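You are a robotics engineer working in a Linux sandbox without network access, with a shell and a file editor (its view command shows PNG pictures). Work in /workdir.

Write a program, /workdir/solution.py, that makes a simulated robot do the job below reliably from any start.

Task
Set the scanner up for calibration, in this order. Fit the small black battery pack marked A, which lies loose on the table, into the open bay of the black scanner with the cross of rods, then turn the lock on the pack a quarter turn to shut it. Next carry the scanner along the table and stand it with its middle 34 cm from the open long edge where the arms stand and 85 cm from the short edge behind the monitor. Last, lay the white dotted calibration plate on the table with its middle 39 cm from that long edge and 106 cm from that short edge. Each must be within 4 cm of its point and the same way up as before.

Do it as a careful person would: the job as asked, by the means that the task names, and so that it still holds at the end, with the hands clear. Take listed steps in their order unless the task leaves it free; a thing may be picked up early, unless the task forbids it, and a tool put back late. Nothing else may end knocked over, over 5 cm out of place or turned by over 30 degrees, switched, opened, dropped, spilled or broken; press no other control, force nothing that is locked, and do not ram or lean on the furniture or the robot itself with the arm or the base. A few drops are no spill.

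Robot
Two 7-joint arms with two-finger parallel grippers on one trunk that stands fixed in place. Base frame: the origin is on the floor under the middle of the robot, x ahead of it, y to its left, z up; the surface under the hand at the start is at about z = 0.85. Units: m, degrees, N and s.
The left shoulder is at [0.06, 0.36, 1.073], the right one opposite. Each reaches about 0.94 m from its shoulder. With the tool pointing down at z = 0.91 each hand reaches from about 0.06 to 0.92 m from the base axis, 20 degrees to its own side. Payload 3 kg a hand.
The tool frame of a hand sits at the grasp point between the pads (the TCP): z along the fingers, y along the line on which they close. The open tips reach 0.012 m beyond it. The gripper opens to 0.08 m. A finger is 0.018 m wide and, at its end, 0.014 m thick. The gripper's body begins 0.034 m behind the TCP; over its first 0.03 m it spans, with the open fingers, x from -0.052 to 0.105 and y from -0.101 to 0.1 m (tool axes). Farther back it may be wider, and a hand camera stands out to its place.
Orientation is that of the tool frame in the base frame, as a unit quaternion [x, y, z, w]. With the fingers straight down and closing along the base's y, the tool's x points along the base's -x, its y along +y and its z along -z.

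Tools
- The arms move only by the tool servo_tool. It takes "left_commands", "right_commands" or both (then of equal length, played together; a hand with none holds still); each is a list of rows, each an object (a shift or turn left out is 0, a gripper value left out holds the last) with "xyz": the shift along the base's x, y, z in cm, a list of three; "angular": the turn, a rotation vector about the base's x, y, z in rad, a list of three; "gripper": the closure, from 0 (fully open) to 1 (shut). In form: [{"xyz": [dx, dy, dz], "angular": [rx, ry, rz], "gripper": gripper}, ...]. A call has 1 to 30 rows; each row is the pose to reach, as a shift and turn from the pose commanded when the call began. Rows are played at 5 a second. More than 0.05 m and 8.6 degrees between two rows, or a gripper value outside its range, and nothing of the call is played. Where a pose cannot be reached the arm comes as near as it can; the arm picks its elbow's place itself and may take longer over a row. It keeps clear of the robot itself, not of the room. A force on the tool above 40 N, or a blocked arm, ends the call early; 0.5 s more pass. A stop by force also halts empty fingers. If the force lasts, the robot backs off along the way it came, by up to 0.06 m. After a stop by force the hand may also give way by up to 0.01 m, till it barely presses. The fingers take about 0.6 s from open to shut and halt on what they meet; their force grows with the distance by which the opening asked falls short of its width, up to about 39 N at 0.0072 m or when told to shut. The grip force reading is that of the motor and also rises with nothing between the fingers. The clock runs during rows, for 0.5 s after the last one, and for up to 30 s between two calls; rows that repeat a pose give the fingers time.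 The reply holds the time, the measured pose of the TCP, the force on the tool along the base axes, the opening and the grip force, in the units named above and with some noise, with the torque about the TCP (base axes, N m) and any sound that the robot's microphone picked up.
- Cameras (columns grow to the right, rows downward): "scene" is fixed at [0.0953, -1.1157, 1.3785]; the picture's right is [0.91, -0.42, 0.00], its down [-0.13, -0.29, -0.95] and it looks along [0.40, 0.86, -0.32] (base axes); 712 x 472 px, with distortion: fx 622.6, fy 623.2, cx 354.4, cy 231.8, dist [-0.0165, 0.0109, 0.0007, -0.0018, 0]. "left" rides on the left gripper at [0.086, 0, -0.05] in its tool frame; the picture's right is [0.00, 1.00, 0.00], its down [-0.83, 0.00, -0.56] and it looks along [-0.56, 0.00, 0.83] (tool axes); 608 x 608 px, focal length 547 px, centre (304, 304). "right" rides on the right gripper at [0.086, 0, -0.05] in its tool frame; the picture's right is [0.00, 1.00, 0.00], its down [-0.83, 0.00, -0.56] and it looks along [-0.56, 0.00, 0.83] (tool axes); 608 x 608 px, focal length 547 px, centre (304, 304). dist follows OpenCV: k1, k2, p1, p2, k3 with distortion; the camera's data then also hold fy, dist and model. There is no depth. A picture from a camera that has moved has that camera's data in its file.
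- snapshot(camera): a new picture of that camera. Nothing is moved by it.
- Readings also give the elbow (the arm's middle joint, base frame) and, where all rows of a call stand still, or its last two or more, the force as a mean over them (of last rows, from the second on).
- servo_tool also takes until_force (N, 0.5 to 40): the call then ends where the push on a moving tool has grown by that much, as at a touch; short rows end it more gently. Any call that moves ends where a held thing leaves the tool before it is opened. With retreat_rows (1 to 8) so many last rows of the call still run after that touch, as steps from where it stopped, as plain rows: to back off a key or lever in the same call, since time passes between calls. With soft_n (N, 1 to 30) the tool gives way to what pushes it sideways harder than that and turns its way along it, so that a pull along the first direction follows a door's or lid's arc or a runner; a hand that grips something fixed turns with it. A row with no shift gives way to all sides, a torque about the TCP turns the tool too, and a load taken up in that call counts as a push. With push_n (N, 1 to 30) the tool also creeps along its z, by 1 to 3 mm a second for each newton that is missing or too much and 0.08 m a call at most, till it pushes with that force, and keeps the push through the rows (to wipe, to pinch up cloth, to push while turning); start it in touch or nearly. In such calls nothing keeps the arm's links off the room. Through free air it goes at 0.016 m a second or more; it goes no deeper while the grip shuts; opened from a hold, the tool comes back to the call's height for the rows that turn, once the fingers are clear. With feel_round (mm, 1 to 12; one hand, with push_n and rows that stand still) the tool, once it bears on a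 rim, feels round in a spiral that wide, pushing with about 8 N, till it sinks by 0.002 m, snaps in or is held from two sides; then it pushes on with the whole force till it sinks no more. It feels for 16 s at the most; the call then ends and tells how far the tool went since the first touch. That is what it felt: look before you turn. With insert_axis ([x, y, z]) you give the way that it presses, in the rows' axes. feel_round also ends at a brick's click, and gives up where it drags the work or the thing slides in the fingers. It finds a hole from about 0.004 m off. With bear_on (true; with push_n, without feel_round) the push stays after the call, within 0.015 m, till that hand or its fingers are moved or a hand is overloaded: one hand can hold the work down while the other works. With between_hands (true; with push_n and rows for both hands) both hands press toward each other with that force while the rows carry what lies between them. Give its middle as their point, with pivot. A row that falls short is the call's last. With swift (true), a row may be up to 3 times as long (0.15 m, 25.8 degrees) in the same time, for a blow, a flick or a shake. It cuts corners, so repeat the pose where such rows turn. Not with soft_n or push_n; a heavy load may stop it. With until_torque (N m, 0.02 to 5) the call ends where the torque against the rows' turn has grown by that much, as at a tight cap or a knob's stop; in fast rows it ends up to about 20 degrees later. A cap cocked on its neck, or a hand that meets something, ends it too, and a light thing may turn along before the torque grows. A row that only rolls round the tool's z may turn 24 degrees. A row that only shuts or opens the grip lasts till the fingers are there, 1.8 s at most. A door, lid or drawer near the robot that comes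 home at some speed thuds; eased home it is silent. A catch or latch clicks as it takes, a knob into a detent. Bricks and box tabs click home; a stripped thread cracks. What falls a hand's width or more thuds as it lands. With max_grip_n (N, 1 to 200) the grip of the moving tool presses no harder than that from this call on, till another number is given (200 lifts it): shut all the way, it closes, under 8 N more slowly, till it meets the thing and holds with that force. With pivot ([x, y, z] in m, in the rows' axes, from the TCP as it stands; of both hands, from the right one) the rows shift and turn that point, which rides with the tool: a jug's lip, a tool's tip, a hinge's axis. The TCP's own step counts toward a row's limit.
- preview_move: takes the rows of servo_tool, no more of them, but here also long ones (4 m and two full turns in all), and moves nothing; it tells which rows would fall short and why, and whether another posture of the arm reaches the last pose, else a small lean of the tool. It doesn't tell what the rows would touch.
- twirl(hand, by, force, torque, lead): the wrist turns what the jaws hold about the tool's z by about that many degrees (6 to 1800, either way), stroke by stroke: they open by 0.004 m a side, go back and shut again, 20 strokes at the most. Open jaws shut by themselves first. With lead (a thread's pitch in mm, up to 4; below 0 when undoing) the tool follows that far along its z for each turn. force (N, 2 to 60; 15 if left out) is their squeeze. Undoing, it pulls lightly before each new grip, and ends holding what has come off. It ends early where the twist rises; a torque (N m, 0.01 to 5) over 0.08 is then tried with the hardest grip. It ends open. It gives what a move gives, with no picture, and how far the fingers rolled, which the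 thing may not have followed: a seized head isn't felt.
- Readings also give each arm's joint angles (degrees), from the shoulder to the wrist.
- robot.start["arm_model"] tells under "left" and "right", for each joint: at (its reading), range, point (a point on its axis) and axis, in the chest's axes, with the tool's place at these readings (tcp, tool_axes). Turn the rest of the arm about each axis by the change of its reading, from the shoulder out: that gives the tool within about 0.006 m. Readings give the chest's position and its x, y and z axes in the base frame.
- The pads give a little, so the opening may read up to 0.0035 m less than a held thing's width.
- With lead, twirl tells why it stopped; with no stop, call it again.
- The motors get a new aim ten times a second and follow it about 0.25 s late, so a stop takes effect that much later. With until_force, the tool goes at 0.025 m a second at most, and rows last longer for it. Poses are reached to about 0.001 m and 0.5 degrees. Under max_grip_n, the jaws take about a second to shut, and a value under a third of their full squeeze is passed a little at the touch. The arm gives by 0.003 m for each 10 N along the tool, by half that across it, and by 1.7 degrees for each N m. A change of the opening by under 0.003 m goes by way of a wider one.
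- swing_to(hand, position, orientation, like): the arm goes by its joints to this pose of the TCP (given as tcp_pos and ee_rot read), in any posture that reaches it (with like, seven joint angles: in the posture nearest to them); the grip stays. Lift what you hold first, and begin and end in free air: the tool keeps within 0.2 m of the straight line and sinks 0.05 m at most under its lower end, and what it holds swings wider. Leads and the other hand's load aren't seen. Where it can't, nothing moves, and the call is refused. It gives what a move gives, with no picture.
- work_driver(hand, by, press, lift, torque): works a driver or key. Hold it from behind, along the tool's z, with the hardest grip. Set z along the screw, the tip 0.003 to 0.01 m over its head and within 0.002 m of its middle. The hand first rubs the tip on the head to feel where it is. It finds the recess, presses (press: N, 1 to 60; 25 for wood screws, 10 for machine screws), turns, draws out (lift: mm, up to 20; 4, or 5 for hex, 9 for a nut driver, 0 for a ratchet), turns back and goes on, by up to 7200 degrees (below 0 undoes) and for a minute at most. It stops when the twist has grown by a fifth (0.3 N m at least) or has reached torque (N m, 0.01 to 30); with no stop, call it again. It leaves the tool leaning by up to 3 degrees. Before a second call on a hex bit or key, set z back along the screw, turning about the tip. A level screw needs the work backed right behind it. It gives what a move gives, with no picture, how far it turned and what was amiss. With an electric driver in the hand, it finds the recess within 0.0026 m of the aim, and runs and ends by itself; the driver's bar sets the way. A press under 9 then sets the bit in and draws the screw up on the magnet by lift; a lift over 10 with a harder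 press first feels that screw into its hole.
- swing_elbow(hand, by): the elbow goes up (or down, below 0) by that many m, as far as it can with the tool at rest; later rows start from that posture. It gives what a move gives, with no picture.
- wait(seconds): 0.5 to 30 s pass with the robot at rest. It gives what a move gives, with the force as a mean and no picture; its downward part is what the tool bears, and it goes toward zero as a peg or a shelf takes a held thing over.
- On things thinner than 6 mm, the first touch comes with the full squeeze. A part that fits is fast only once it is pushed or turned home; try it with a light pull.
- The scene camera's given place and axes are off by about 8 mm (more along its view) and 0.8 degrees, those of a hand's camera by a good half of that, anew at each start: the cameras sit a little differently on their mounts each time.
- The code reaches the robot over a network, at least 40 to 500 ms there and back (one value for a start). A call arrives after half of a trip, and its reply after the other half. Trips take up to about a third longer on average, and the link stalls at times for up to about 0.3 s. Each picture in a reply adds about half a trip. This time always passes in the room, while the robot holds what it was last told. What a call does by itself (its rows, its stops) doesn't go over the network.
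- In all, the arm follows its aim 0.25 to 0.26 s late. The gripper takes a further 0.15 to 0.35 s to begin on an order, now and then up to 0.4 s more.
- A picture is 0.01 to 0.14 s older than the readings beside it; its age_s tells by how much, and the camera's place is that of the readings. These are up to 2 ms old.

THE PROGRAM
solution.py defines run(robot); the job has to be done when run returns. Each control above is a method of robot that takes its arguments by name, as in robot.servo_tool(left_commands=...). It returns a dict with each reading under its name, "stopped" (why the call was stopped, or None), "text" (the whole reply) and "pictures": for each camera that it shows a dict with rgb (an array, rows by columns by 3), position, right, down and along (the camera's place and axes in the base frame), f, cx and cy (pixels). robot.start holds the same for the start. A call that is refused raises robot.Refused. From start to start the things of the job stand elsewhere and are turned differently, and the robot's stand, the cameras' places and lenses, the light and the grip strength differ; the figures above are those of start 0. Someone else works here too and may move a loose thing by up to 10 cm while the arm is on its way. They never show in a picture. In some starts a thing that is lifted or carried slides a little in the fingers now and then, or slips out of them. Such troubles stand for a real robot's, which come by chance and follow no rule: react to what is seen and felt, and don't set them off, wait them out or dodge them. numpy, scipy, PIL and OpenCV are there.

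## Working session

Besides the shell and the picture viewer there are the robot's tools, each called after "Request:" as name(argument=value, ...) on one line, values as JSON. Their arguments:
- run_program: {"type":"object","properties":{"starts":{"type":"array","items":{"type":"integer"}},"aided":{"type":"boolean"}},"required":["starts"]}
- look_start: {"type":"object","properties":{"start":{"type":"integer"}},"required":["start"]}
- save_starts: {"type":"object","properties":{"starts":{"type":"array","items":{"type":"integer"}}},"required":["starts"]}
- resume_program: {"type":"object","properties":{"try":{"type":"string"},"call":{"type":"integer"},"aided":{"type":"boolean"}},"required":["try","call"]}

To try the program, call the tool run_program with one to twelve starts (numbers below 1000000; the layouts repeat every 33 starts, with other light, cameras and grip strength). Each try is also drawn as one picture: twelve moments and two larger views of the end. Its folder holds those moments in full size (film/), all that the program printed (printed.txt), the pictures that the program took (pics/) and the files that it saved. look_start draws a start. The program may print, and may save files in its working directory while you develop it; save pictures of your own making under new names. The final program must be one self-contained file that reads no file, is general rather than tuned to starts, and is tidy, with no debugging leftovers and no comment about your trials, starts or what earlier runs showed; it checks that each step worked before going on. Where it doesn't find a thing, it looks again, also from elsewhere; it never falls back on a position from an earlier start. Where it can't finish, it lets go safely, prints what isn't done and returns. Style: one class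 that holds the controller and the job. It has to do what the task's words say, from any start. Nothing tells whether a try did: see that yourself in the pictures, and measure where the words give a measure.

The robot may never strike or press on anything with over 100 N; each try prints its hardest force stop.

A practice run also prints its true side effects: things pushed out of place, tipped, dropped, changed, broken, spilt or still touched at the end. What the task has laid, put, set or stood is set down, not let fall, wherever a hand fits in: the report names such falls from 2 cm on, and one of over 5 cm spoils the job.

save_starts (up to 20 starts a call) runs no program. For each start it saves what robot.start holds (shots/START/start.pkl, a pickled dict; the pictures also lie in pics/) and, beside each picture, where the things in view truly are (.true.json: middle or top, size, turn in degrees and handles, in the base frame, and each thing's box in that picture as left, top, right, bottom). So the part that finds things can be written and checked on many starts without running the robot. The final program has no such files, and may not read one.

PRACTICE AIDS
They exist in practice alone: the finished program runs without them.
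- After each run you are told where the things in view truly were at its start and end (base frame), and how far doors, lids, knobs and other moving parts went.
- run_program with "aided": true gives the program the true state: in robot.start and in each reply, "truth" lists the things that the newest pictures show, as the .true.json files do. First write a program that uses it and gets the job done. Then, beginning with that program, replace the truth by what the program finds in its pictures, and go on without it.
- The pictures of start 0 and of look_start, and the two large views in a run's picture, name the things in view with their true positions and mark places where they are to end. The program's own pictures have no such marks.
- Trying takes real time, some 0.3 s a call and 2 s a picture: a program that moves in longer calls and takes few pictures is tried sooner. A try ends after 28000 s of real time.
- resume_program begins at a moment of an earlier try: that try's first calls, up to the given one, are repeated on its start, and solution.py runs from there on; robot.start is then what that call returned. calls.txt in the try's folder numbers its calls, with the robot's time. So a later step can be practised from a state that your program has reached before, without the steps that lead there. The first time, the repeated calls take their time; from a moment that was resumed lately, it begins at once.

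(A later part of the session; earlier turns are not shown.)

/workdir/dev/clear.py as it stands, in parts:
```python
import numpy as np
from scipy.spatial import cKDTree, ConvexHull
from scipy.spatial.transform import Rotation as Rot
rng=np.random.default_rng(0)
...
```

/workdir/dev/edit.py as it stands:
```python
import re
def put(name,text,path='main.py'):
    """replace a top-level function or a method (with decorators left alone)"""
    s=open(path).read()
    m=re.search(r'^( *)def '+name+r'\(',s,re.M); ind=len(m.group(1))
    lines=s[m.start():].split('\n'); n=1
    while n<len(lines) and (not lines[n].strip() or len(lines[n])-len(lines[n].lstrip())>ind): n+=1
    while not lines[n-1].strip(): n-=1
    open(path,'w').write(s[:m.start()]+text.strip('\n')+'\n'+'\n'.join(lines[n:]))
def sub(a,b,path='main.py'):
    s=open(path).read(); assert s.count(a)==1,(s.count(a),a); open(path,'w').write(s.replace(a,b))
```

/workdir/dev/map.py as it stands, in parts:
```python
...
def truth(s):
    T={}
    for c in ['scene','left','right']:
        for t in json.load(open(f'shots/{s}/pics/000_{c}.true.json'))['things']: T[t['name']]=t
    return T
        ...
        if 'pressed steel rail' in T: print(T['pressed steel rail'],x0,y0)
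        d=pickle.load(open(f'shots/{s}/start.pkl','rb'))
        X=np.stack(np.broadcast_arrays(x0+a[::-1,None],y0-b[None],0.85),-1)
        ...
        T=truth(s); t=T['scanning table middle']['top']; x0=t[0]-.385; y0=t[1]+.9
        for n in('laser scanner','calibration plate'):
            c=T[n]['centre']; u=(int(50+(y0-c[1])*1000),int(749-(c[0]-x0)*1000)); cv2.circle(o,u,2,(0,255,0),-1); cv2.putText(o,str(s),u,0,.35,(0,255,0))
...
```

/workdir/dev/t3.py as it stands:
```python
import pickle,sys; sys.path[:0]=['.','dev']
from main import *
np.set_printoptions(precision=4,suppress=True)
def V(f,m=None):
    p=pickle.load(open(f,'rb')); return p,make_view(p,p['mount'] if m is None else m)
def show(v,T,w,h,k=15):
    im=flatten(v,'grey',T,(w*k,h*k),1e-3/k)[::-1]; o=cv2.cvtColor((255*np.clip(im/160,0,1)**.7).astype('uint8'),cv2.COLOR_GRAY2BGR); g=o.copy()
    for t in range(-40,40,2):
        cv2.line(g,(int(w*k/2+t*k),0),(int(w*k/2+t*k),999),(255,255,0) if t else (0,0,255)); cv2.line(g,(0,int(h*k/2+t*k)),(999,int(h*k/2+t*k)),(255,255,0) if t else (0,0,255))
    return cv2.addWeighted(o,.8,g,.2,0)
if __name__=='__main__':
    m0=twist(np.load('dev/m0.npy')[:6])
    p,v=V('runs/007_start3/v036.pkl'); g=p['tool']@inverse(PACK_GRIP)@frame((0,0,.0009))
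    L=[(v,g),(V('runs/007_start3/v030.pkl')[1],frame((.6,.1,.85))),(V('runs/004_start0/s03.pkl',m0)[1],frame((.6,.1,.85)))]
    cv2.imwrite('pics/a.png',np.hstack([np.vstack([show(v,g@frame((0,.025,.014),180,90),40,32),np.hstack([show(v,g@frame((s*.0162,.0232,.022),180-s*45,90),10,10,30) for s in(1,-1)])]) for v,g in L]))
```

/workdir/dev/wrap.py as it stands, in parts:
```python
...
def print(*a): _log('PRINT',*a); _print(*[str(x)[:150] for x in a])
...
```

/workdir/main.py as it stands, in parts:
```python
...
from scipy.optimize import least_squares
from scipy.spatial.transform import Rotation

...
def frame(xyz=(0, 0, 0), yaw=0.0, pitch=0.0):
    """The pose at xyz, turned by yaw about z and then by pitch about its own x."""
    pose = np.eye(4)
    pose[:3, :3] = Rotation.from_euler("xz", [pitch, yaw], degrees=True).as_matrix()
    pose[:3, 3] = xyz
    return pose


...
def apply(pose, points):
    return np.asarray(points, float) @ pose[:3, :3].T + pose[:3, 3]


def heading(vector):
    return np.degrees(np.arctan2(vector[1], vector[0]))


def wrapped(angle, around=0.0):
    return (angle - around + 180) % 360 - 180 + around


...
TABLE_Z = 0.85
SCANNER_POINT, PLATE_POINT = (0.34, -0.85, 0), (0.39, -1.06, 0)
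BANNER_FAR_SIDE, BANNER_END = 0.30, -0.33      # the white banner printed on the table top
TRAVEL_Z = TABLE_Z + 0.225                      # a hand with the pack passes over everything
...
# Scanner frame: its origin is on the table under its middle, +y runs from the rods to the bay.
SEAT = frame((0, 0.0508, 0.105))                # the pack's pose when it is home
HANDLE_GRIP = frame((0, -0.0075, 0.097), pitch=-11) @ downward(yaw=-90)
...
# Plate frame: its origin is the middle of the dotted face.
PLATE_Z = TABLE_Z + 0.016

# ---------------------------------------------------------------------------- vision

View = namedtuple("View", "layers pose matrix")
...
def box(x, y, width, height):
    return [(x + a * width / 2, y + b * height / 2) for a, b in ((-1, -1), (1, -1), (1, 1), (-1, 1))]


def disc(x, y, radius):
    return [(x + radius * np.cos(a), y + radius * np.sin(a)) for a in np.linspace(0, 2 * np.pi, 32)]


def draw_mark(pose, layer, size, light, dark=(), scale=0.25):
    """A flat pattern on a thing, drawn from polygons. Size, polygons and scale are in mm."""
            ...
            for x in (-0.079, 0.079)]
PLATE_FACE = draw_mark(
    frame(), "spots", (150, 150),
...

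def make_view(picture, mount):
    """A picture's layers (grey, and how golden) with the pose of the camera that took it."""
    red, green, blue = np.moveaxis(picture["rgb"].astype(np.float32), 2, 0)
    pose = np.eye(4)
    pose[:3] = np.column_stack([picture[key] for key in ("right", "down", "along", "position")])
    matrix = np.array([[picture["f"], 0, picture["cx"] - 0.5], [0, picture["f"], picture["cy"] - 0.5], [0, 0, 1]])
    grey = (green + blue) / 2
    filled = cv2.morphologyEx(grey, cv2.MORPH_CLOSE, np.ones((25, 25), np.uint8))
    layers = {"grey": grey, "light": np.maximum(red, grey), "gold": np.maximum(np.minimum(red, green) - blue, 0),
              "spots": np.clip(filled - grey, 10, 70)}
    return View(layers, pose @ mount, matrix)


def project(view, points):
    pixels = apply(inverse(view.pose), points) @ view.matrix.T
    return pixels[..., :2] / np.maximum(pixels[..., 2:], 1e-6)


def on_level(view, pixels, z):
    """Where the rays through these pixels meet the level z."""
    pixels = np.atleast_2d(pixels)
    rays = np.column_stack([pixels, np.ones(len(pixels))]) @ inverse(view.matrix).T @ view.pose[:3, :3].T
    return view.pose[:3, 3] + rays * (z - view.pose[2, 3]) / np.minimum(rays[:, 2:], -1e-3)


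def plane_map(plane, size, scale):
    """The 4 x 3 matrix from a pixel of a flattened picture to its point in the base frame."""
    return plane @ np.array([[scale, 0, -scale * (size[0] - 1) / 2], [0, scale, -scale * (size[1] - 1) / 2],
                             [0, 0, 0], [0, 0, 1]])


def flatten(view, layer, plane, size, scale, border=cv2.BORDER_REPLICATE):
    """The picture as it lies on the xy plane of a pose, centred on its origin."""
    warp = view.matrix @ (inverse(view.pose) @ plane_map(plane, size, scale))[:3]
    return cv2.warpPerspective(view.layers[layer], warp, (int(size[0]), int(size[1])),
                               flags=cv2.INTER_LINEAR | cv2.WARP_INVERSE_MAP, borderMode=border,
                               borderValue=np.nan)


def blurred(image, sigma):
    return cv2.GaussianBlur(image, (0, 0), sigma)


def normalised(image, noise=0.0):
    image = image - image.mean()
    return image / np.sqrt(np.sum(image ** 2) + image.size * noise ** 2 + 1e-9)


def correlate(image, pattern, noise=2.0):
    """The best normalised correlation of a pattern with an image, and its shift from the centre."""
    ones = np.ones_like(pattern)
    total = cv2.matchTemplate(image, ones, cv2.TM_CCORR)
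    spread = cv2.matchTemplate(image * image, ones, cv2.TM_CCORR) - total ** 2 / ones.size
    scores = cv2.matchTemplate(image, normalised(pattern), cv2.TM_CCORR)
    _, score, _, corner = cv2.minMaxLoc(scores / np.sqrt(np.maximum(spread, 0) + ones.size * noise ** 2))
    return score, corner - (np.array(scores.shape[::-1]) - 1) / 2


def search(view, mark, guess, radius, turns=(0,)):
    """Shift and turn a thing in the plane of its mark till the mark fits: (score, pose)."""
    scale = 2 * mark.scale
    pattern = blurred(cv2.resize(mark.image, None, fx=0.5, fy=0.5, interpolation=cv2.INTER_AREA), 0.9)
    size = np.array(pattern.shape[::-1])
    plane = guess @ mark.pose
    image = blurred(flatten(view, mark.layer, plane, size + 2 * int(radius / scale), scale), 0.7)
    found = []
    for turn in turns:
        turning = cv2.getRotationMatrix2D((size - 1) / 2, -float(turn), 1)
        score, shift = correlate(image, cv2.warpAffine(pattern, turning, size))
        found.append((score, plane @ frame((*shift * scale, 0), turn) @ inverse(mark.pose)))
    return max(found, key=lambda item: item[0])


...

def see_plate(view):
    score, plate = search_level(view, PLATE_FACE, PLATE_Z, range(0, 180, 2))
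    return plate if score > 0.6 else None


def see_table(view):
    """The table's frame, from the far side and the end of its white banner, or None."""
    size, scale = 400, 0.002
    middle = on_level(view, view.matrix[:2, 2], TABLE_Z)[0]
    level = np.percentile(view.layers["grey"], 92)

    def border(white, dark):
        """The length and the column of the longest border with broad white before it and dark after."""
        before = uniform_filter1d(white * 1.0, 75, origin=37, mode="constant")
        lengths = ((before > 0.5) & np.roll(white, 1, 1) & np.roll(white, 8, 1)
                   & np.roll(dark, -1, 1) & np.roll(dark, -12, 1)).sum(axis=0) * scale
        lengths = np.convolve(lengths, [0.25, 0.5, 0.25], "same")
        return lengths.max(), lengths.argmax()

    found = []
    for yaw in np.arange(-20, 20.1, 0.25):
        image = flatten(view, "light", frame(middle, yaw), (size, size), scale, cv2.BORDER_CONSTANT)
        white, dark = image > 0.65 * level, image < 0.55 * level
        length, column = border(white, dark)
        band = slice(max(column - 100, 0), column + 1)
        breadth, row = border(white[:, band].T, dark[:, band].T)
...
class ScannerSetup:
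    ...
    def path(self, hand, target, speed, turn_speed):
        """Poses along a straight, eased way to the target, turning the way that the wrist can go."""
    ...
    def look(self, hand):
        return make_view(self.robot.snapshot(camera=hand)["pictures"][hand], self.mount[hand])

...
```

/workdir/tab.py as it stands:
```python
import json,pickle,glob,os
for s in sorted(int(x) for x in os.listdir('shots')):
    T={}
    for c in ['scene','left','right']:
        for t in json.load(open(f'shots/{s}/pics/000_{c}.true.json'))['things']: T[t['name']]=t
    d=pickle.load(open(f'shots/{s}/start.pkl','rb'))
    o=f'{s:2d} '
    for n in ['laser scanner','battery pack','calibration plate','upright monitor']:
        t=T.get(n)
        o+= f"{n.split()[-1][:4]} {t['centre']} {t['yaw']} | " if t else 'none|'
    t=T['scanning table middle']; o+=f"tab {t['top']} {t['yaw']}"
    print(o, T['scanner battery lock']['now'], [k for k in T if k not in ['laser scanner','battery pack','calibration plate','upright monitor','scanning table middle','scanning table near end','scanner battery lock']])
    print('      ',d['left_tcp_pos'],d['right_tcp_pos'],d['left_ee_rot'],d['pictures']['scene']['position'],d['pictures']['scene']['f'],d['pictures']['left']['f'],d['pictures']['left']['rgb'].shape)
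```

View /workdir/pics/b.png

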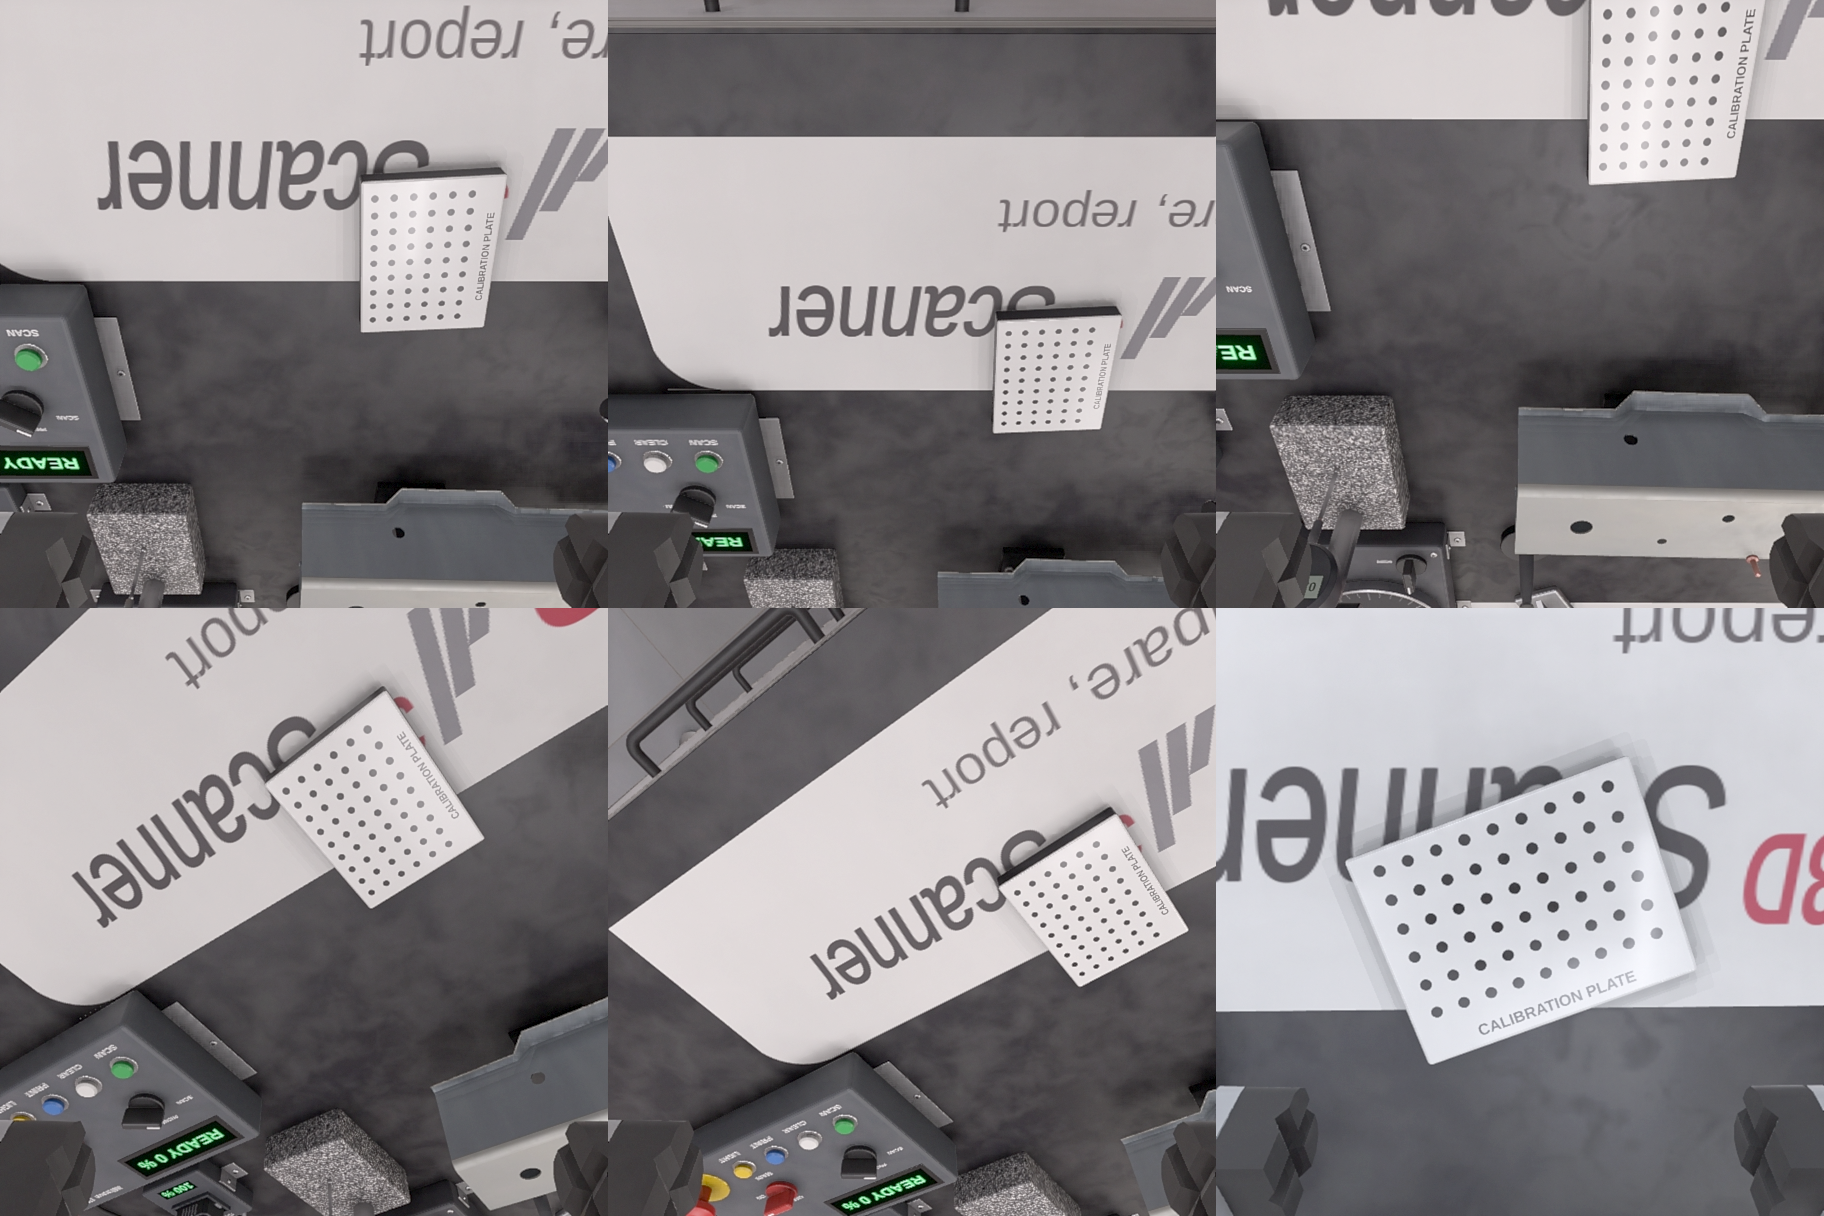

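```bash
cd /workdir && cat > /tmp/e.py <<'EOF'
import sys,re; sys.path.insert(0,'dev')
from edit import *
s=open('main.py').read()
a=s.index('PLATE_FACE = draw_mark('); b=s.index('def make_view')
s=s[:a]+'PLATE_DOT = draw_mark(frame(), "grey", (13.6, 13.6), [box(0, 0, 14, 14)], [disc(0, 0, 2.6)], scale=0.8)\n\n\n'+s[b:]
open('main.py','w').write(s)
sub('''PLATE_Z = TABLE_Z + 0.016
''','''PLATE_Z = TABLE_Z + 0.016
PLATE_DOTS = np.array([[(0.01285 * column, 0.0133 * row - 0.027, 0) for column in range(-4, 5)] for row in range(6)])
PLATE_TITLE = frame((0, -0.04, 0))
''')
sub('from scipy.spatial.transform','from scipy.spatial import cKDTree\nfrom scipy.spatial.transform')
sub('''    filled = cv2.morphologyEx(grey, cv2.MORPH_CLOSE, np.ones((25, 25), np.uint8))
''','')
sub('''- blue, 0),
              "spots": np.clip(filled - grey, 10, 70)}''','- blue, 0)}')
put('correlate','''
def correlate(image, pattern, noise=2.0):
    """The normalised correlation of a pattern with an image, for each place of the pattern."""
    ones = np.ones_like(pattern)
    total = cv2.matchTemplate(image, ones, cv2.TM_CCORR)
    spread = cv2.matchTemplate(image * image, ones, cv2.TM_CCORR) - total ** 2 / ones.size
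    products = cv2.matchTemplate(image, normalised(pattern), cv2.TM_CCORR)
    return products / np.sqrt(np.maximum(spread, 0) + ones.size * noise ** 2)
''')
sub('''        score, shift = correlate(image, cv2.warpAffine(pattern, turning, size))
''','''        scores = correlate(image, cv2.warpAffine(pattern, turning, size))
        _, score, _, corner = cv2.minMaxLoc(scores)
        shift = corner - (np.array(scores.shape[::-1]) - 1) / 2
''')
put('see_plate','''
def see_plate(view):
    """The plate, from the lattice of its dots, of which every row and column has to show; or None."""
    size, scale = 900, PLATE_DOT.scale
    plane = frame(on_level(view, view.matrix[:2, 2], PLATE_Z)[0])
    scores = correlate(blurred(flatten(view, "grey", plane, (size, size), scale), 0.7), blurred(PLATE_DOT.image, 0.9))
    rows, columns = np.nonzero((scores > 0.75) & (scores == cv2.dilate(scores, np.ones((9, 9), np.uint8))))
    dots = np.column_stack([columns, rows, np.ones(len(rows))]) @ plane_map(plane, scores.shape, scale)[:3].T
    if len(dots) < 30:
        return None
    tree, found = cKDTree(dots), []
    for yaw in range(180):
        lattice = apply(frame(yaw=yaw), PLATE_DOTS)
        middles = dots - lattice[2, 4]
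        apart = tree.query(middles[:, None, None] + lattice)[0]
        fits = np.exp(-(apart / 0.004) ** 2).sum(axis=(1, 2))
        found.append((fits.max(), frame(middles[fits.argmax()], yaw), apart[fits.argmax()] < 0.004))
    _, plate, shown = max(found, key=lambda item: item[0])
    if shown.sum() < 30 or not (shown.any(axis=0).all() and shown.any(axis=1).all()):
        return None
    reverse = plate @ frame(2 * PLATE_DOTS.mean(axis=(0, 1)), 180)
    titles = [flatten(view, "grey", pose @ PLATE_TITLE, (90, 6), scale) for pose in (plate, reverse)]
    strokes = [np.median(np.abs(np.diff(title))) for title in titles]
    return plate if strokes[0] > strokes[1] else reverse
''')
sub('SEAT = frame((0, 0.0508, 0.105))','SEAT = frame((0, 0.0508, 0.106))')
sub('BANNER_END = 0.30, -0.33 ','BANNER_END = 0.295, -0.33')
EOF
python /tmp/e.py; cat > dev/t5.py <<'EOF'
import sys,glob; sys.path[:0]=['.','dev']
from t3 import *
from map import truth
import time
def rep(n,v,t):
    t0=time.time(); r=see_plate(v)
    px=project(v,np.array(t['centre']))
    print(n,'px',px.round(),None if r is None else (((r[:2,3]-t['centre'][:2])*1000).round(1), round(wrapped(heading(r[:3,0])-t['yaw']),1)),round(time.time()-t0,1))
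for f in sorted(glob.glob('runs/008_start3/v*.pkl'))[21:31]:
    p,v=V(f); rep(f,v,p['truth']['calibration plate'])
for s in range(33):
    st=pickle.load(open(f'shots/{s}/start.pkl','rb'))
    T=truth(s)
    if 'calibration plate' in T: rep(s,make_view(st['pictures']['right'],np.eye(4)),T['calibration plate'])
EOF
python dev/t5.py; python tab.py | head -40
```

```text
runs/008_start3/v093.pkl px [419. 252.] (array([3. , 4.6]), np.float64(0.0)) 0.2
runs/008_start3/v096.pkl px [437. 368.] (array([ 6.1, -7.8]), np.float64(-180.0)) 0.2
runs/008_start3/v099.pkl px [444.  78.] None 0.1
runs/008_start3/v102.pkl px [370. 196.] (array([4.8, 1.4]), np.float64(0.0)) 0.1
runs/008_start3/v105.pkl px [478. 292.] (array([7.9, 2. ]), np.float64(0.0)) 0.2
runs/008_start3/v108.pkl px [259.  33.] None 0.1
runs/008_start3/v111.pkl px [424. 314.] (array([ 0.1, -6.8]), np.float64(-180.0)) 0.1
runs/008_start3/v114.pkl px [361. 417.] (array([2.1, 7.1]), np.float64(0.0)) 0.2
runs/008_start3/v117.pkl px [540. 192.] (array([-2.9,  5.9]), np.float64(0.0)) 0.1
runs/008_start3/v120.pkl px [424. 252.] (array([3. , 4.3]), np.float64(0.0)) 0.2
0 px [ 19. 100.] None 0.1
1 px [   3. -100.] None 0.0
2 px [207. 312.] (array([ 0.2, -9.5]), np.float64(0.0)) 0.2
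3 px [254. 208.] (array([2.1, 2. ]), np.float64(0.0)) 0.2
4 px [89.  9.] None 0.0
5 px [118. 433.] (array([ 0.8, -0.8]), np.float64(0.0)) 0.2
6 px [151. 255.] (array([-2.3,  4.9]), np.float64(0.0)) 0.2
7 px [214. 162.] (array([-6.2,  0.8]), np.float64(0.0)) 0.2
8 px [ 20. 294.] None 0.0
9 px [55. 78.] (array([ 4.6, 11.8]), np.float64(-180.0)) 0.1
10 px [ 63. 317.] (array([2.2, 2.2]), np.float64(0.0)) 0.2
11 px [263. 133.] (array([-0.2,  1.6]), np.float64(0.0)) 0.1
12 px [ 75. 142.] (array([7.8, 0.7]), np.float64(0.0)) 0.1
13 px [-60.  63.] None 0.0
14 px [207. 217.] (array([0.6, 2.3]), np.float64(0.0)) 0.1
15 px [ 58. 306.] (array([8.6, 4.1]), np.float64(0.0)) 0.1
16 px [-29. 264.] None 0.0
17 px [114. 161.] (array([-4. ,  4.2]), np.float64(0.0)) 0.2
18 px [ -5. 388.] None 0.0
19 px [169. 450.] (array([-5.6,  4.9]), np.float64(1.0)) 0.2
20 px [242. 175.] (array([ 2.7, -2.3]), np.float64(1.0)) 0.1
21 px [135. 444.] (array([3.9, 5.6]), np.float64(0.0)) 0.2
22 px [235. 204.] (array([-7.1, -0.1]), np.float64(0.0)) 0.1
23 px [ 66. 442.] (array([-1. ,  1.6]), np.float64(1.0)) 0.1
24 px [ 57. 159.] (array([-3.6,  2. ]), np.float64(-1.0)) 0.1
25 px [278. 361.] (array([ 1.3, -6.1]), np.float64(0.0)) 0.1
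26 px [ 39. 273.] (array([1. , 3.1]), np.float64(0.0)) 0.1
27 px [208. 391.] (array([-3. , -0.3]), np.float64(0.0)) 0.2
28 px [184. 214.] (array([ 5.5, -3.2]), np.float64(1.0)) 0.1
29 px [ 92. 233.] (array([-0.5,  2.1]), np.float64(-180.0)) 0.2
30 px [ 83. 110.] (array([4.6, 2.6]), np.float64(0.0)) 0.2
31 px [151. 206.] (array([ 0.5, -9.7]), np.float64(0.0)) 0.2
32 px [106. 135.] (array([-2.4,  8.4]), np.float64(0.0)) 0.2
 0 scan [0.729, 0.418, 0.939] 40.0 | pack [0.6, 0.1, 0.865] 0.0 | plat [0.638, -0.346, 0.858] 110.0 | moni [0.64, 0.711, 1.185] 0.0 | tab [0.775, -0.07, 0.85] 0.0 90.0 []
       [0.6372, 0.2784, 1.1828] [0.6202, -0.1352, 1.232] [0.0, 1.0, 0.0, 0.0] [ 0.0953 -1.1157  1.3785] 622.6 546.8 (608, 608, 3)
 1 scan [0.765, 0.38, 0.939] -38.0 | pack [0.55, 0.05, 0.865] 0.0 | plat [0.533, -0.451, 0.858] -99.0 | moni [0.59, 0.661, 1.185] 0.0 | tab [0.725, -0.12, 0.85] 0.0 90.0 ['scan button', 'mode dial']
       [0.4888, 0.2072, 1.2684] [0.6326, -0.2874, 1.1777] [0.0, 1.0, 0.0, 0.0] [-0.067   0.7388  1.3031] 622.6 546.8 (608, 608, 3)
 2 scan [0.649, 0.4, 0.939] 166.0 | pack [0.55, 0.1, 0.865] 0.0 | plat [0.79, -0.329, 0.858] 89.0 | none|tab [0.725, -0.07, 0.85] 0.0 90.0 []
       [0.5668, 0.237, 1.2316] [0.583, -0.2388, 1.2268] [0.0, 1.0, 0.0, 0.0] [1.2212 0.6622 1.4094] 622.6 546.8 (608, 608, 3)
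 3 scan [0.703, 0.417, 0.939] 92.0 | pack [0.6, 0.1, 0.865] 0.0 | plat [0.658, -0.249, 0.858] -177.0 | moni [0.64, 0.711, 1.185] 0.0 | tab [0.775, -0.07, 0.85] 0.0 90.0 []
       [0.5833, 0.2628, 1.1749] [0.5688, -0.2097, 1.1972] [0.0, 1.0, 0.0, 0.0] [ 0.8395 -0.7938  1.2249] 495.5 546.8 (608, 608, 3)
 4 scan [0.651, 0.353, 0.939] 43.0 | pack [0.55, 0.05, 0.865] 0.0 | plat [0.519, -0.394, 0.858] 124.0 | none|tab [0.725, -0.12, 0.85] 0.0 90.0 []
       [0.4602, 0.154, 1.2561] [0.5638, -0.2583, 1.198] [0.0, 1.0, 0.0, 0.0] [-0.1239 -1.0935  1.3255] 622.6 546.8 (608, 608, 3)
 5 scan [0.775, 0.38, 0.939] -86.0 | pack [0.6, 0.05, 0.865] 0.0 | plat [0.846, -0.445, 0.858] -116.0 | none|tab [0.775, -0.12, 0.85] 0.0 90.0 []
       [0.5407, 0.1888, 1.2491] [0.4975, -0.2502, 1.2066] [0.0, 1.0, 0.0, 0.0] [ 0.6767 -0.9503  1.4298] 424.4 546.8 (608, 608, 3)
 6 scan [0.758, 0.38, 0.939] -57.0 | pack [0.6, 0.05, 0.865] 0.0 | plat [0.663, -0.389, 0.858] -114.0 | moni [0.64, 0.661, 1.185] 0.0 | tab [0.775, -0.12, 0.85] 0.0 90.0 []
       [0.5368, 0.2142, 1.2303] [0.5255, -0.2618, 1.2079] [0.0, 1.0, 0.0, 0.0] [ 1.0698 -0.8288  1.3053] 538.4 546.8 (608, 608, 3)
 7 scan [0.717, 0.353, 0.939] -66.0 | pack [0.6, 0.05, 0.865] 0.0 | plat [0.677, -0.287, 0.858] 139.0 | moni [0.64, 0.661, 1.185] 0.0 | tab [0.775, -0.12, 0.85] 0.0 90.0 []
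       [0.4877, 0.2221, 1.2579] [0.6131, -0.2162, 1.2299] [0.0, 1.0, 0.0, 0.0] [ 0.8675 -0.7967  1.3696] 441.9 546.8 (608, 608, 3)
 8 scan [0.67, 0.33, 0.939] -165.0 | pack [0.55, 0.05, 0.865] 0.0 | plat [0.722, -0.423, 0.858] 133.0 | moni [0.59, 0.661, 1.185] 0.0 | tab [0.725, -0.12, 0.85] 0.0 90.0 []
       [0.5669, 0.2238, 1.1648] [0.5611, -0.1882, 1.1878] [0.0, 1.0, 0.0, 0.0] [ 0.0326 -0.758   1.379 ] 610.8 546.8 (608, 608, 3)
 9 scan [0.79, 0.374, 0.939] 75.0 | pack [0.65, 0.1, 0.865] 0.0 | plat [0.65, -0.442, 0.858] -1.0 | moni [0.69, 0.711, 1.185] 0.0 | tab [0.825, -0.07, 0.85] 0.0 90.0 []
       [0.5552, 0.2791, 1.1968] [0.6437, -0.2482, 1.2588] [0.0, 1.0, 0.0, 0.0] [ 1.0207 -0.8628  1.3707] 504.5 546.8 (608, 608, 3)
10 scan [0.781, 0.333, 0.939] 95.0 | pack [0.6, 0.05, 0.865] 0.0 | plat [0.699, -0.461, 0.858] 45.0 | moni [0.64, 0.661, 1.185] 0.0 | tab [0.775, -0.12, 0.85] 0.0 90.0 []
       [0.5513, 0.2896, 1.1648] [0.4718, -0.2272, 1.2441] [0.0, 1.0, 0.0, 0.0] [ 0.0398 -0.7699  1.4189] 570.0 546.8 (608, 608, 3)
11 scan [0.669, 0.363, 0.939] 64.0 | pack [0.55, 0.05, 0.865] 0.0 | plat [0.585, -0.282, 0.858] 39.0 | moni [0.59, 0.661, 1.185] 0.0 | tab [0.725, -0.12, 0.85] 0.0 90.0 []
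       [0.6088, 0.2215, 1.2433] [0.5635, -0.2556, 1.1599] [0.0, 1.0, 0.0, 0.0] [ 0.1803 -0.7458  1.3561] 522.1 546.8 (608, 608, 3)
12 scan [0.716, 0.383, 0.939] -76.0 | pack [0.6, 0.05, 0.865] 0.0 | plat [0.598, -0.374, 0.858] 99.0 | moni [0.64, 0.661, 1.185] 0.0 | tab [0.775, -0.12, 0.85] 0.0 90.0 []
       [0.5717, 0.3079, 1.2139] [0.5579, -0.2083, 1.2009] [0.0, 1.0, 0.0, 0.0] [ 0.777  -0.906   1.2258] 524.5 546.8 (608, 608, 3)
13 scan [0.745, 0.415, 0.939] -12.0 | pack [0.6, 0.1, 0.865] 0.0 | plat [0.542, -0.432, 0.858] 21.0 | moni [0.64, 0.711, 1.185] 0.0 | tab [0.775, -0.07, 0.85] 0.0 90.0 []
       [0.6068, 0.3128, 1.1739] [0.5493, -0.1703, 1.2322] [0.0, 1.0, 0.0, 0.0] [ 1.0387 -0.8792  1.3007] 594.6 546.8 (608, 608, 3)
14 scan [0.746, 0.404, 0.939] -161.0 | none|plat [0.689, -0.337, 0.858] -94.0 | none|tab [0.775, -0.07, 0.85] 0.0 90.0 []
       [0.4427, 0.2687, 1.2582] [0.5942, -0.2618, 1.1934] [0.0, 1.0, 0.0, 0.0] [ 0.0319 -0.6572  1.3141] 574.9 546.8 (608, 608, 3)
15 scan [0.725, 0.337, 0.939] -36.0 | pack [0.6, 0.05, 0.865] 0.0 | plat [0.765, -0.477, 0.86] -79.0 | moni [0.64, 0.661, 1.185] 0.0 | tab [0.775, -0.12, 0.85] 0.0 90.0 ['scan button']
       [0.5627, 0.2778, 1.2012] [0.5963, -0.2753, 1.179] [0.0, 1.0, 0.0, 0.0] [-0.0268  0.6818  1.2252] 622.6 546.8 (608, 608, 3)
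16 scan [0.759, 0.362, 0.939] -126.0 | pack [0.6, 0.05, 0.865] 0.0 | plat [0.701, -0.469, 0.858] -106.0 | moni [0.64, 0.661, 1.185] 0.0 | tab [0.775, -0.12, 0.85] 0.0 90.0 []
       [0.5553, 0.26, 1.2131] [0.5552, -0.1903, 1.208] [0.0, 1.0, 0.0, 0.0] [ 0.5601 -1.0176  1.2946] 485.4 546.8 (608, 608, 3)
17 scan [0.768, 0.295, 0.939] -20.0 | pack [0.6, 0.0, 0.865] 0.0 | plat [0.663, -0.439, 0.858] -44.0 | none|tab [0.775, -0.17, 0.85] 0.0 90.0 []
       [0.5041, 0.1476, 1.2483] [0.6135, -0.304, 1.1919] [0.0, 1.0, 0.0, 0.0] [ 0.0267 -0.7822  1.312 ] 549.3 546.8 (608, 608, 3)
18 scan [0.774, 0.35, 0.939] 108.0 | pack [0.6, 0.05, 0.865] 0.0 | plat [0.809, -0.467, 0.858] -35.0 | none|tab [0.775, -0.12, 0.85] 0.0 90.0 []
       [0.5473, 0.1931, 1.2164] [0.5604, -0.1917, 1.1678] [0.0, 1.0, 0.0, 0.0] [ 1.3446 -0.667   1.3732] 513.5 546.8 (608, 608, 3)
19 scan [0.764, 0.37, 0.939] -90.0 | pack [0.65, 0.05, 0.865] 0.0 | plat [0.822, -0.375, 0.858] 46.0 | moni [0.69, 0.661, 1.185] 0.0 | tab [0.825, -0.12, 0.85] 0.0 90.0 []
       [0.5881, 0.2352, 1.195] [0.4622, -0.2357, 1.1928] [0.0, 1.0, 0.0, 0.0] [ 1.1754 -1.0754  1.5739] 622.6 546.8 (608, 608, 3)Exception ignored on flushing sys.stdout:
BrokenPipeError: [Errno 32] Broken pipe
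```

```bash
cd /workdir && cat dev/map.py | head -30; cat dev/clear.py; python - <<'EOF'
import sys; sys.path[:0]=['.','dev']
from t3 import *
from map import truth
seen={}
for s in range(33):
    T=truth(s); t=T['scanning table middle']['top']; x0,y0=t[0]-.385,t[1]+.9
    for n,o in T.items():
        c=o.get('centre',o.get('top'))
        if n not in seen: seen[n]=1; print(s,n,round(c[0]-x0,3),round(y0-c[1],3),c[2],{k:v for k,v in o.items() if k not in('name','centre','top','box')})
ims=[]
for f in ['093','096','102','111']:
    p,v=V(f'runs/008_start3/v{f}.pkl'); r=see_plate(v); ims.append(show(v,r,150,130,3))
cv2.imwrite('pics/a.png',np.hstack([cv2.resize(np.clip(flatten(V(f'runs/008_start3/v{f}.pkl')[1],'grey',see_plate(V(f'runs/008_start3/v{f}.pkl')[1]),(450,420),1e-3/3)[::-1],0,255).astype('uint8'),None,fx=1,fy=1) for f in ['093','096','102','111']]))
EOF
```

```text
import pickle,json,numpy as np,cv2,os
def truth(s):
    T={}
    for c in ['scene','left','right']:
        for t in json.load(open(f'shots/{s}/pics/000_{c}.true.json'))['things']: T[t['name']]=t
    return T
def proj(p,X):
    c=(X-p['position'])@np.c_[p['right'],p['down'],p['along']]
    x=c[...,0]/c[...,2];y=c[...,1]/c[...,2]
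    if 'dist' in p:
        k1,k2,p1,p2,k3=p['dist'];r=x*x+y*y;g=1+k1*r+k2*r*r
        x,y=x*g+2*p1*x*y+p2*(r+2*x*x),y*g+p1*(r+2*y*y)+2*p2*x*y
        x=np.where(r>1.3,9,x)
    return np.where(c[...,2:]>0,np.stack([p['f']*x+p['cx']-.5,p.get('fy',p['f'])*y+p['cy']-.5],-1),-99)
if __name__=='__main__':
    a=np.arange(-.05,.75,.001); b=np.arange(-.05,1.7,.001); L=[]
    for s in sorted(int(x) for x in os.listdir('shots')):
        T=truth(s); t=T['scanning table middle']['top']; x0=t[0]-.385; y0=t[1]+.9
        if 'pressed steel rail' in T: print(T['pressed steel rail'],x0,y0)
        d=pickle.load(open(f'shots/{s}/start.pkl','rb'))
        X=np.stack(np.broadcast_arrays(x0+a[::-1,None],y0-b[None],0.85),-1)
        p=d['pictures']['scene']; q=proj(p,X).astype('float32')
        L.append(cv2.remap(np.maximum(p['rgb'],1),q[...,0],q[...,1],cv2.INTER_LINEAR))
    L=np.sort(np.array(L),0); n=(L>0).sum(0); o=np.take_along_axis(L,(len(L)-1-n//2)[None],0)[0]
    o=(255*(o/255.)**.6).astype('uint8')
    for v in range(0,171,10):
        cv2.line(o,(50+v*10,0),(50+v*10,800),(0,200,200)); cv2.putText(o,str(v),(52+v*10,12),0,.4,(255,255,0))
        cv2.line(o,(0,749-v*10),(1750,749-v*10),(0,200,200)); cv2.putText(o,str(v),(2,747-v*10),0,.4,(255,255,0))
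    for s in range(33):
        T=truth(s); t=T['scanning table middle']['top']; x0=t[0]-.385; y0=t[1]+.9
import numpy as np
from scipy.spatial import cKDTree, ConvexHull
from scipy.spatial.transform import Rotation as Rot
rng=np.random.default_rng(0)
def hull(P):
    P=np.array(P,float); H=ConvexHull(P); o=[P]
    for t in P[H.simplices]:
        A=np.linalg.norm(np.cross(t[1]-t[0],t[2]-t[0]))/2
        w=rng.dirichlet([1,1,1],int(A/2.5)+2); o.append(w@t)
    return np.vstack(o)
def rect(x0,x1,y0,y1,z): return [(x,y,z) for x in(x0,x1) for y in(y0,y1)]
def box(x0,x1,y0,y1,z0,z1): return hull(rect(x0,x1,y0,y1,z0)+rect(x0,x1,y0,y1,z1))
def cyl(a,b,r):
    a=np.array(a,float);b=np.array(b,float);d=(b-a)/np.linalg.norm(b-a);u=np.cross(d,[.3,.5,.7]);u/=np.linalg.norm(u);v=np.cross(d,u)
    return hull([p+r*(np.cos(t)*u+np.sin(t)*v) for p in(a,b) for t in np.arange(12)*np.pi/6])
S={'rod':np.vstack([cyl((0,-63,92),(0,-63,179),8),cyl((0,-63,162),(0,-63,179),9.5)]),'side':cyl((-87,-63,92),(87,-63,92),9),
'base':hull(rect(-38,38,-45,70,0)+rect(-38,38,-45,70,45)+rect(-24,24,-25,62,70)),'house':box(-21.5,21.5,14,81,67,114),
'pack':hull(rect(-18,18,26,76,106)+rect(-18,18,26,76,129)+rect(-14,14,30,72,136)),'lock':box(-10,10,38,43,136,148),'stylus':cyl((10,-45,75),(45,-25,55),9)}
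T={k:cKDTree(v) for k,v in S.items()}
def hand(w):
    H={'body':hull(rect(-22,22,-101,101,-34)+rect(-24,24,-101,101,-90)+rect(-32,32,-32,32,-102)),'box':box(-52,-20,-17,17,-84,-45),
    'cam':np.vstack([hull([(x,y,-h) for x,h in[(76,62),(96,48),(112,70),(92,84)] for y in(-14,14)]),cyl((30,0,-96),(85,0,-72),6)])}
    H['fing']=np.vstack([np.vstack([box(-9,9,w,w+14,-8,12),hull(rect(-10,10,w+9,w+14,-8)+rect(-11,11,w+12,w+26,-25)+rect(-11,11,w+12,w+26,-36))])*[1,s,1] for s in(1,-1)])
    return H
H=hand(26)
for cam in(1,-1):
  for roll in(0,25,30,35,40,-30,-35,-40):
    o=f'cam {cam} roll {roll}: '
    for y in(-20,-14,-8,-4,0):
        x=np.array([0,cam,0.]); z=np.array([-np.sin(np.radians(roll)),0,-np.cos(np.radians(roll))]); R=np.c_[x,np.cross(z,x),z]
        d=min((T[k].query(v@R.T+[0,y,92],distance_upper_bound=15)[0].min(),n,k) for n,v in H.items() for k in T)
        o+=f'y{y}: {d[0]:.1f} {d[1]}/{d[2]} | '
    print(o)
0 laser scanner 0.339 0.412 0.939 {'size': [0.174, 0.159, 0.179], 'yaw': 40.0, 'tilt': 0, 'foot_top_z': [0.85, 1.029]}
0 scanner battery lock 0.21 0.741 0.885 {'handles': [[0.6, 0.089, 0.887]], 'moves': 'turns', 'axis': [0.0, 0.0, 1.0], 'pivot': [0.6, 0.089, 0.88], 'now': 90.0, 'shut_open': [0.0, 90.0]}
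0 scanning table middle 0.385 0.9 0.85 {'size': [0.23, 0.54], 'yaw': 0.0}
0 calibration plate 0.248 1.176 0.858 {'size': [0.13, 0.1, 0.016], 'yaw': 110.0, 'tilt': 0, 'foot_top_z': [0.85, 0.866]}
0 scanning table near end 0.39 1.06 0.85 {'size': [0.2, 0.22], 'yaw': 0.0}
0 battery pack 0.21 0.73 0.865 {'size': [0.036, 0.05, 0.03], 'yaw': 0.0, 'tilt': 0, 'foot_top_z': [0.85, 0.88]}
0 upright monitor 0.25 0.119 1.185 {'size': [0.37, 0.168, 0.671], 'yaw': 0.0, 'tilt': 0, 'foot_top_z': [0.85, 1.521]}
1 scan button 0.332 1.38 0.904 {'handles': [[0.672, -0.6, 0.908]], 'moves': 'slides', 'axis': [0.0, 0.0, -1.0], 'now': -0.0, 'shut_open': [0.0, 0.003]}
1 mode dial 0.382 1.4 0.911 {'handles': [[0.722, -0.62, 0.918]], 'moves': 'turns', 'axis': [0.0, 0.0, -1.0], 'pivot': [0.722, -0.62, 0.9], 'now': -55.0, 'shut_open': [-55.0, 55.0]}
32 pressed steel rail 0.58 0.805 0.937 {'size': [0.131, 0.703, 0.1], 'yaw': -2.0, 'tilt': 0, 'foot_top_z': [0.886, 0.987]}
```

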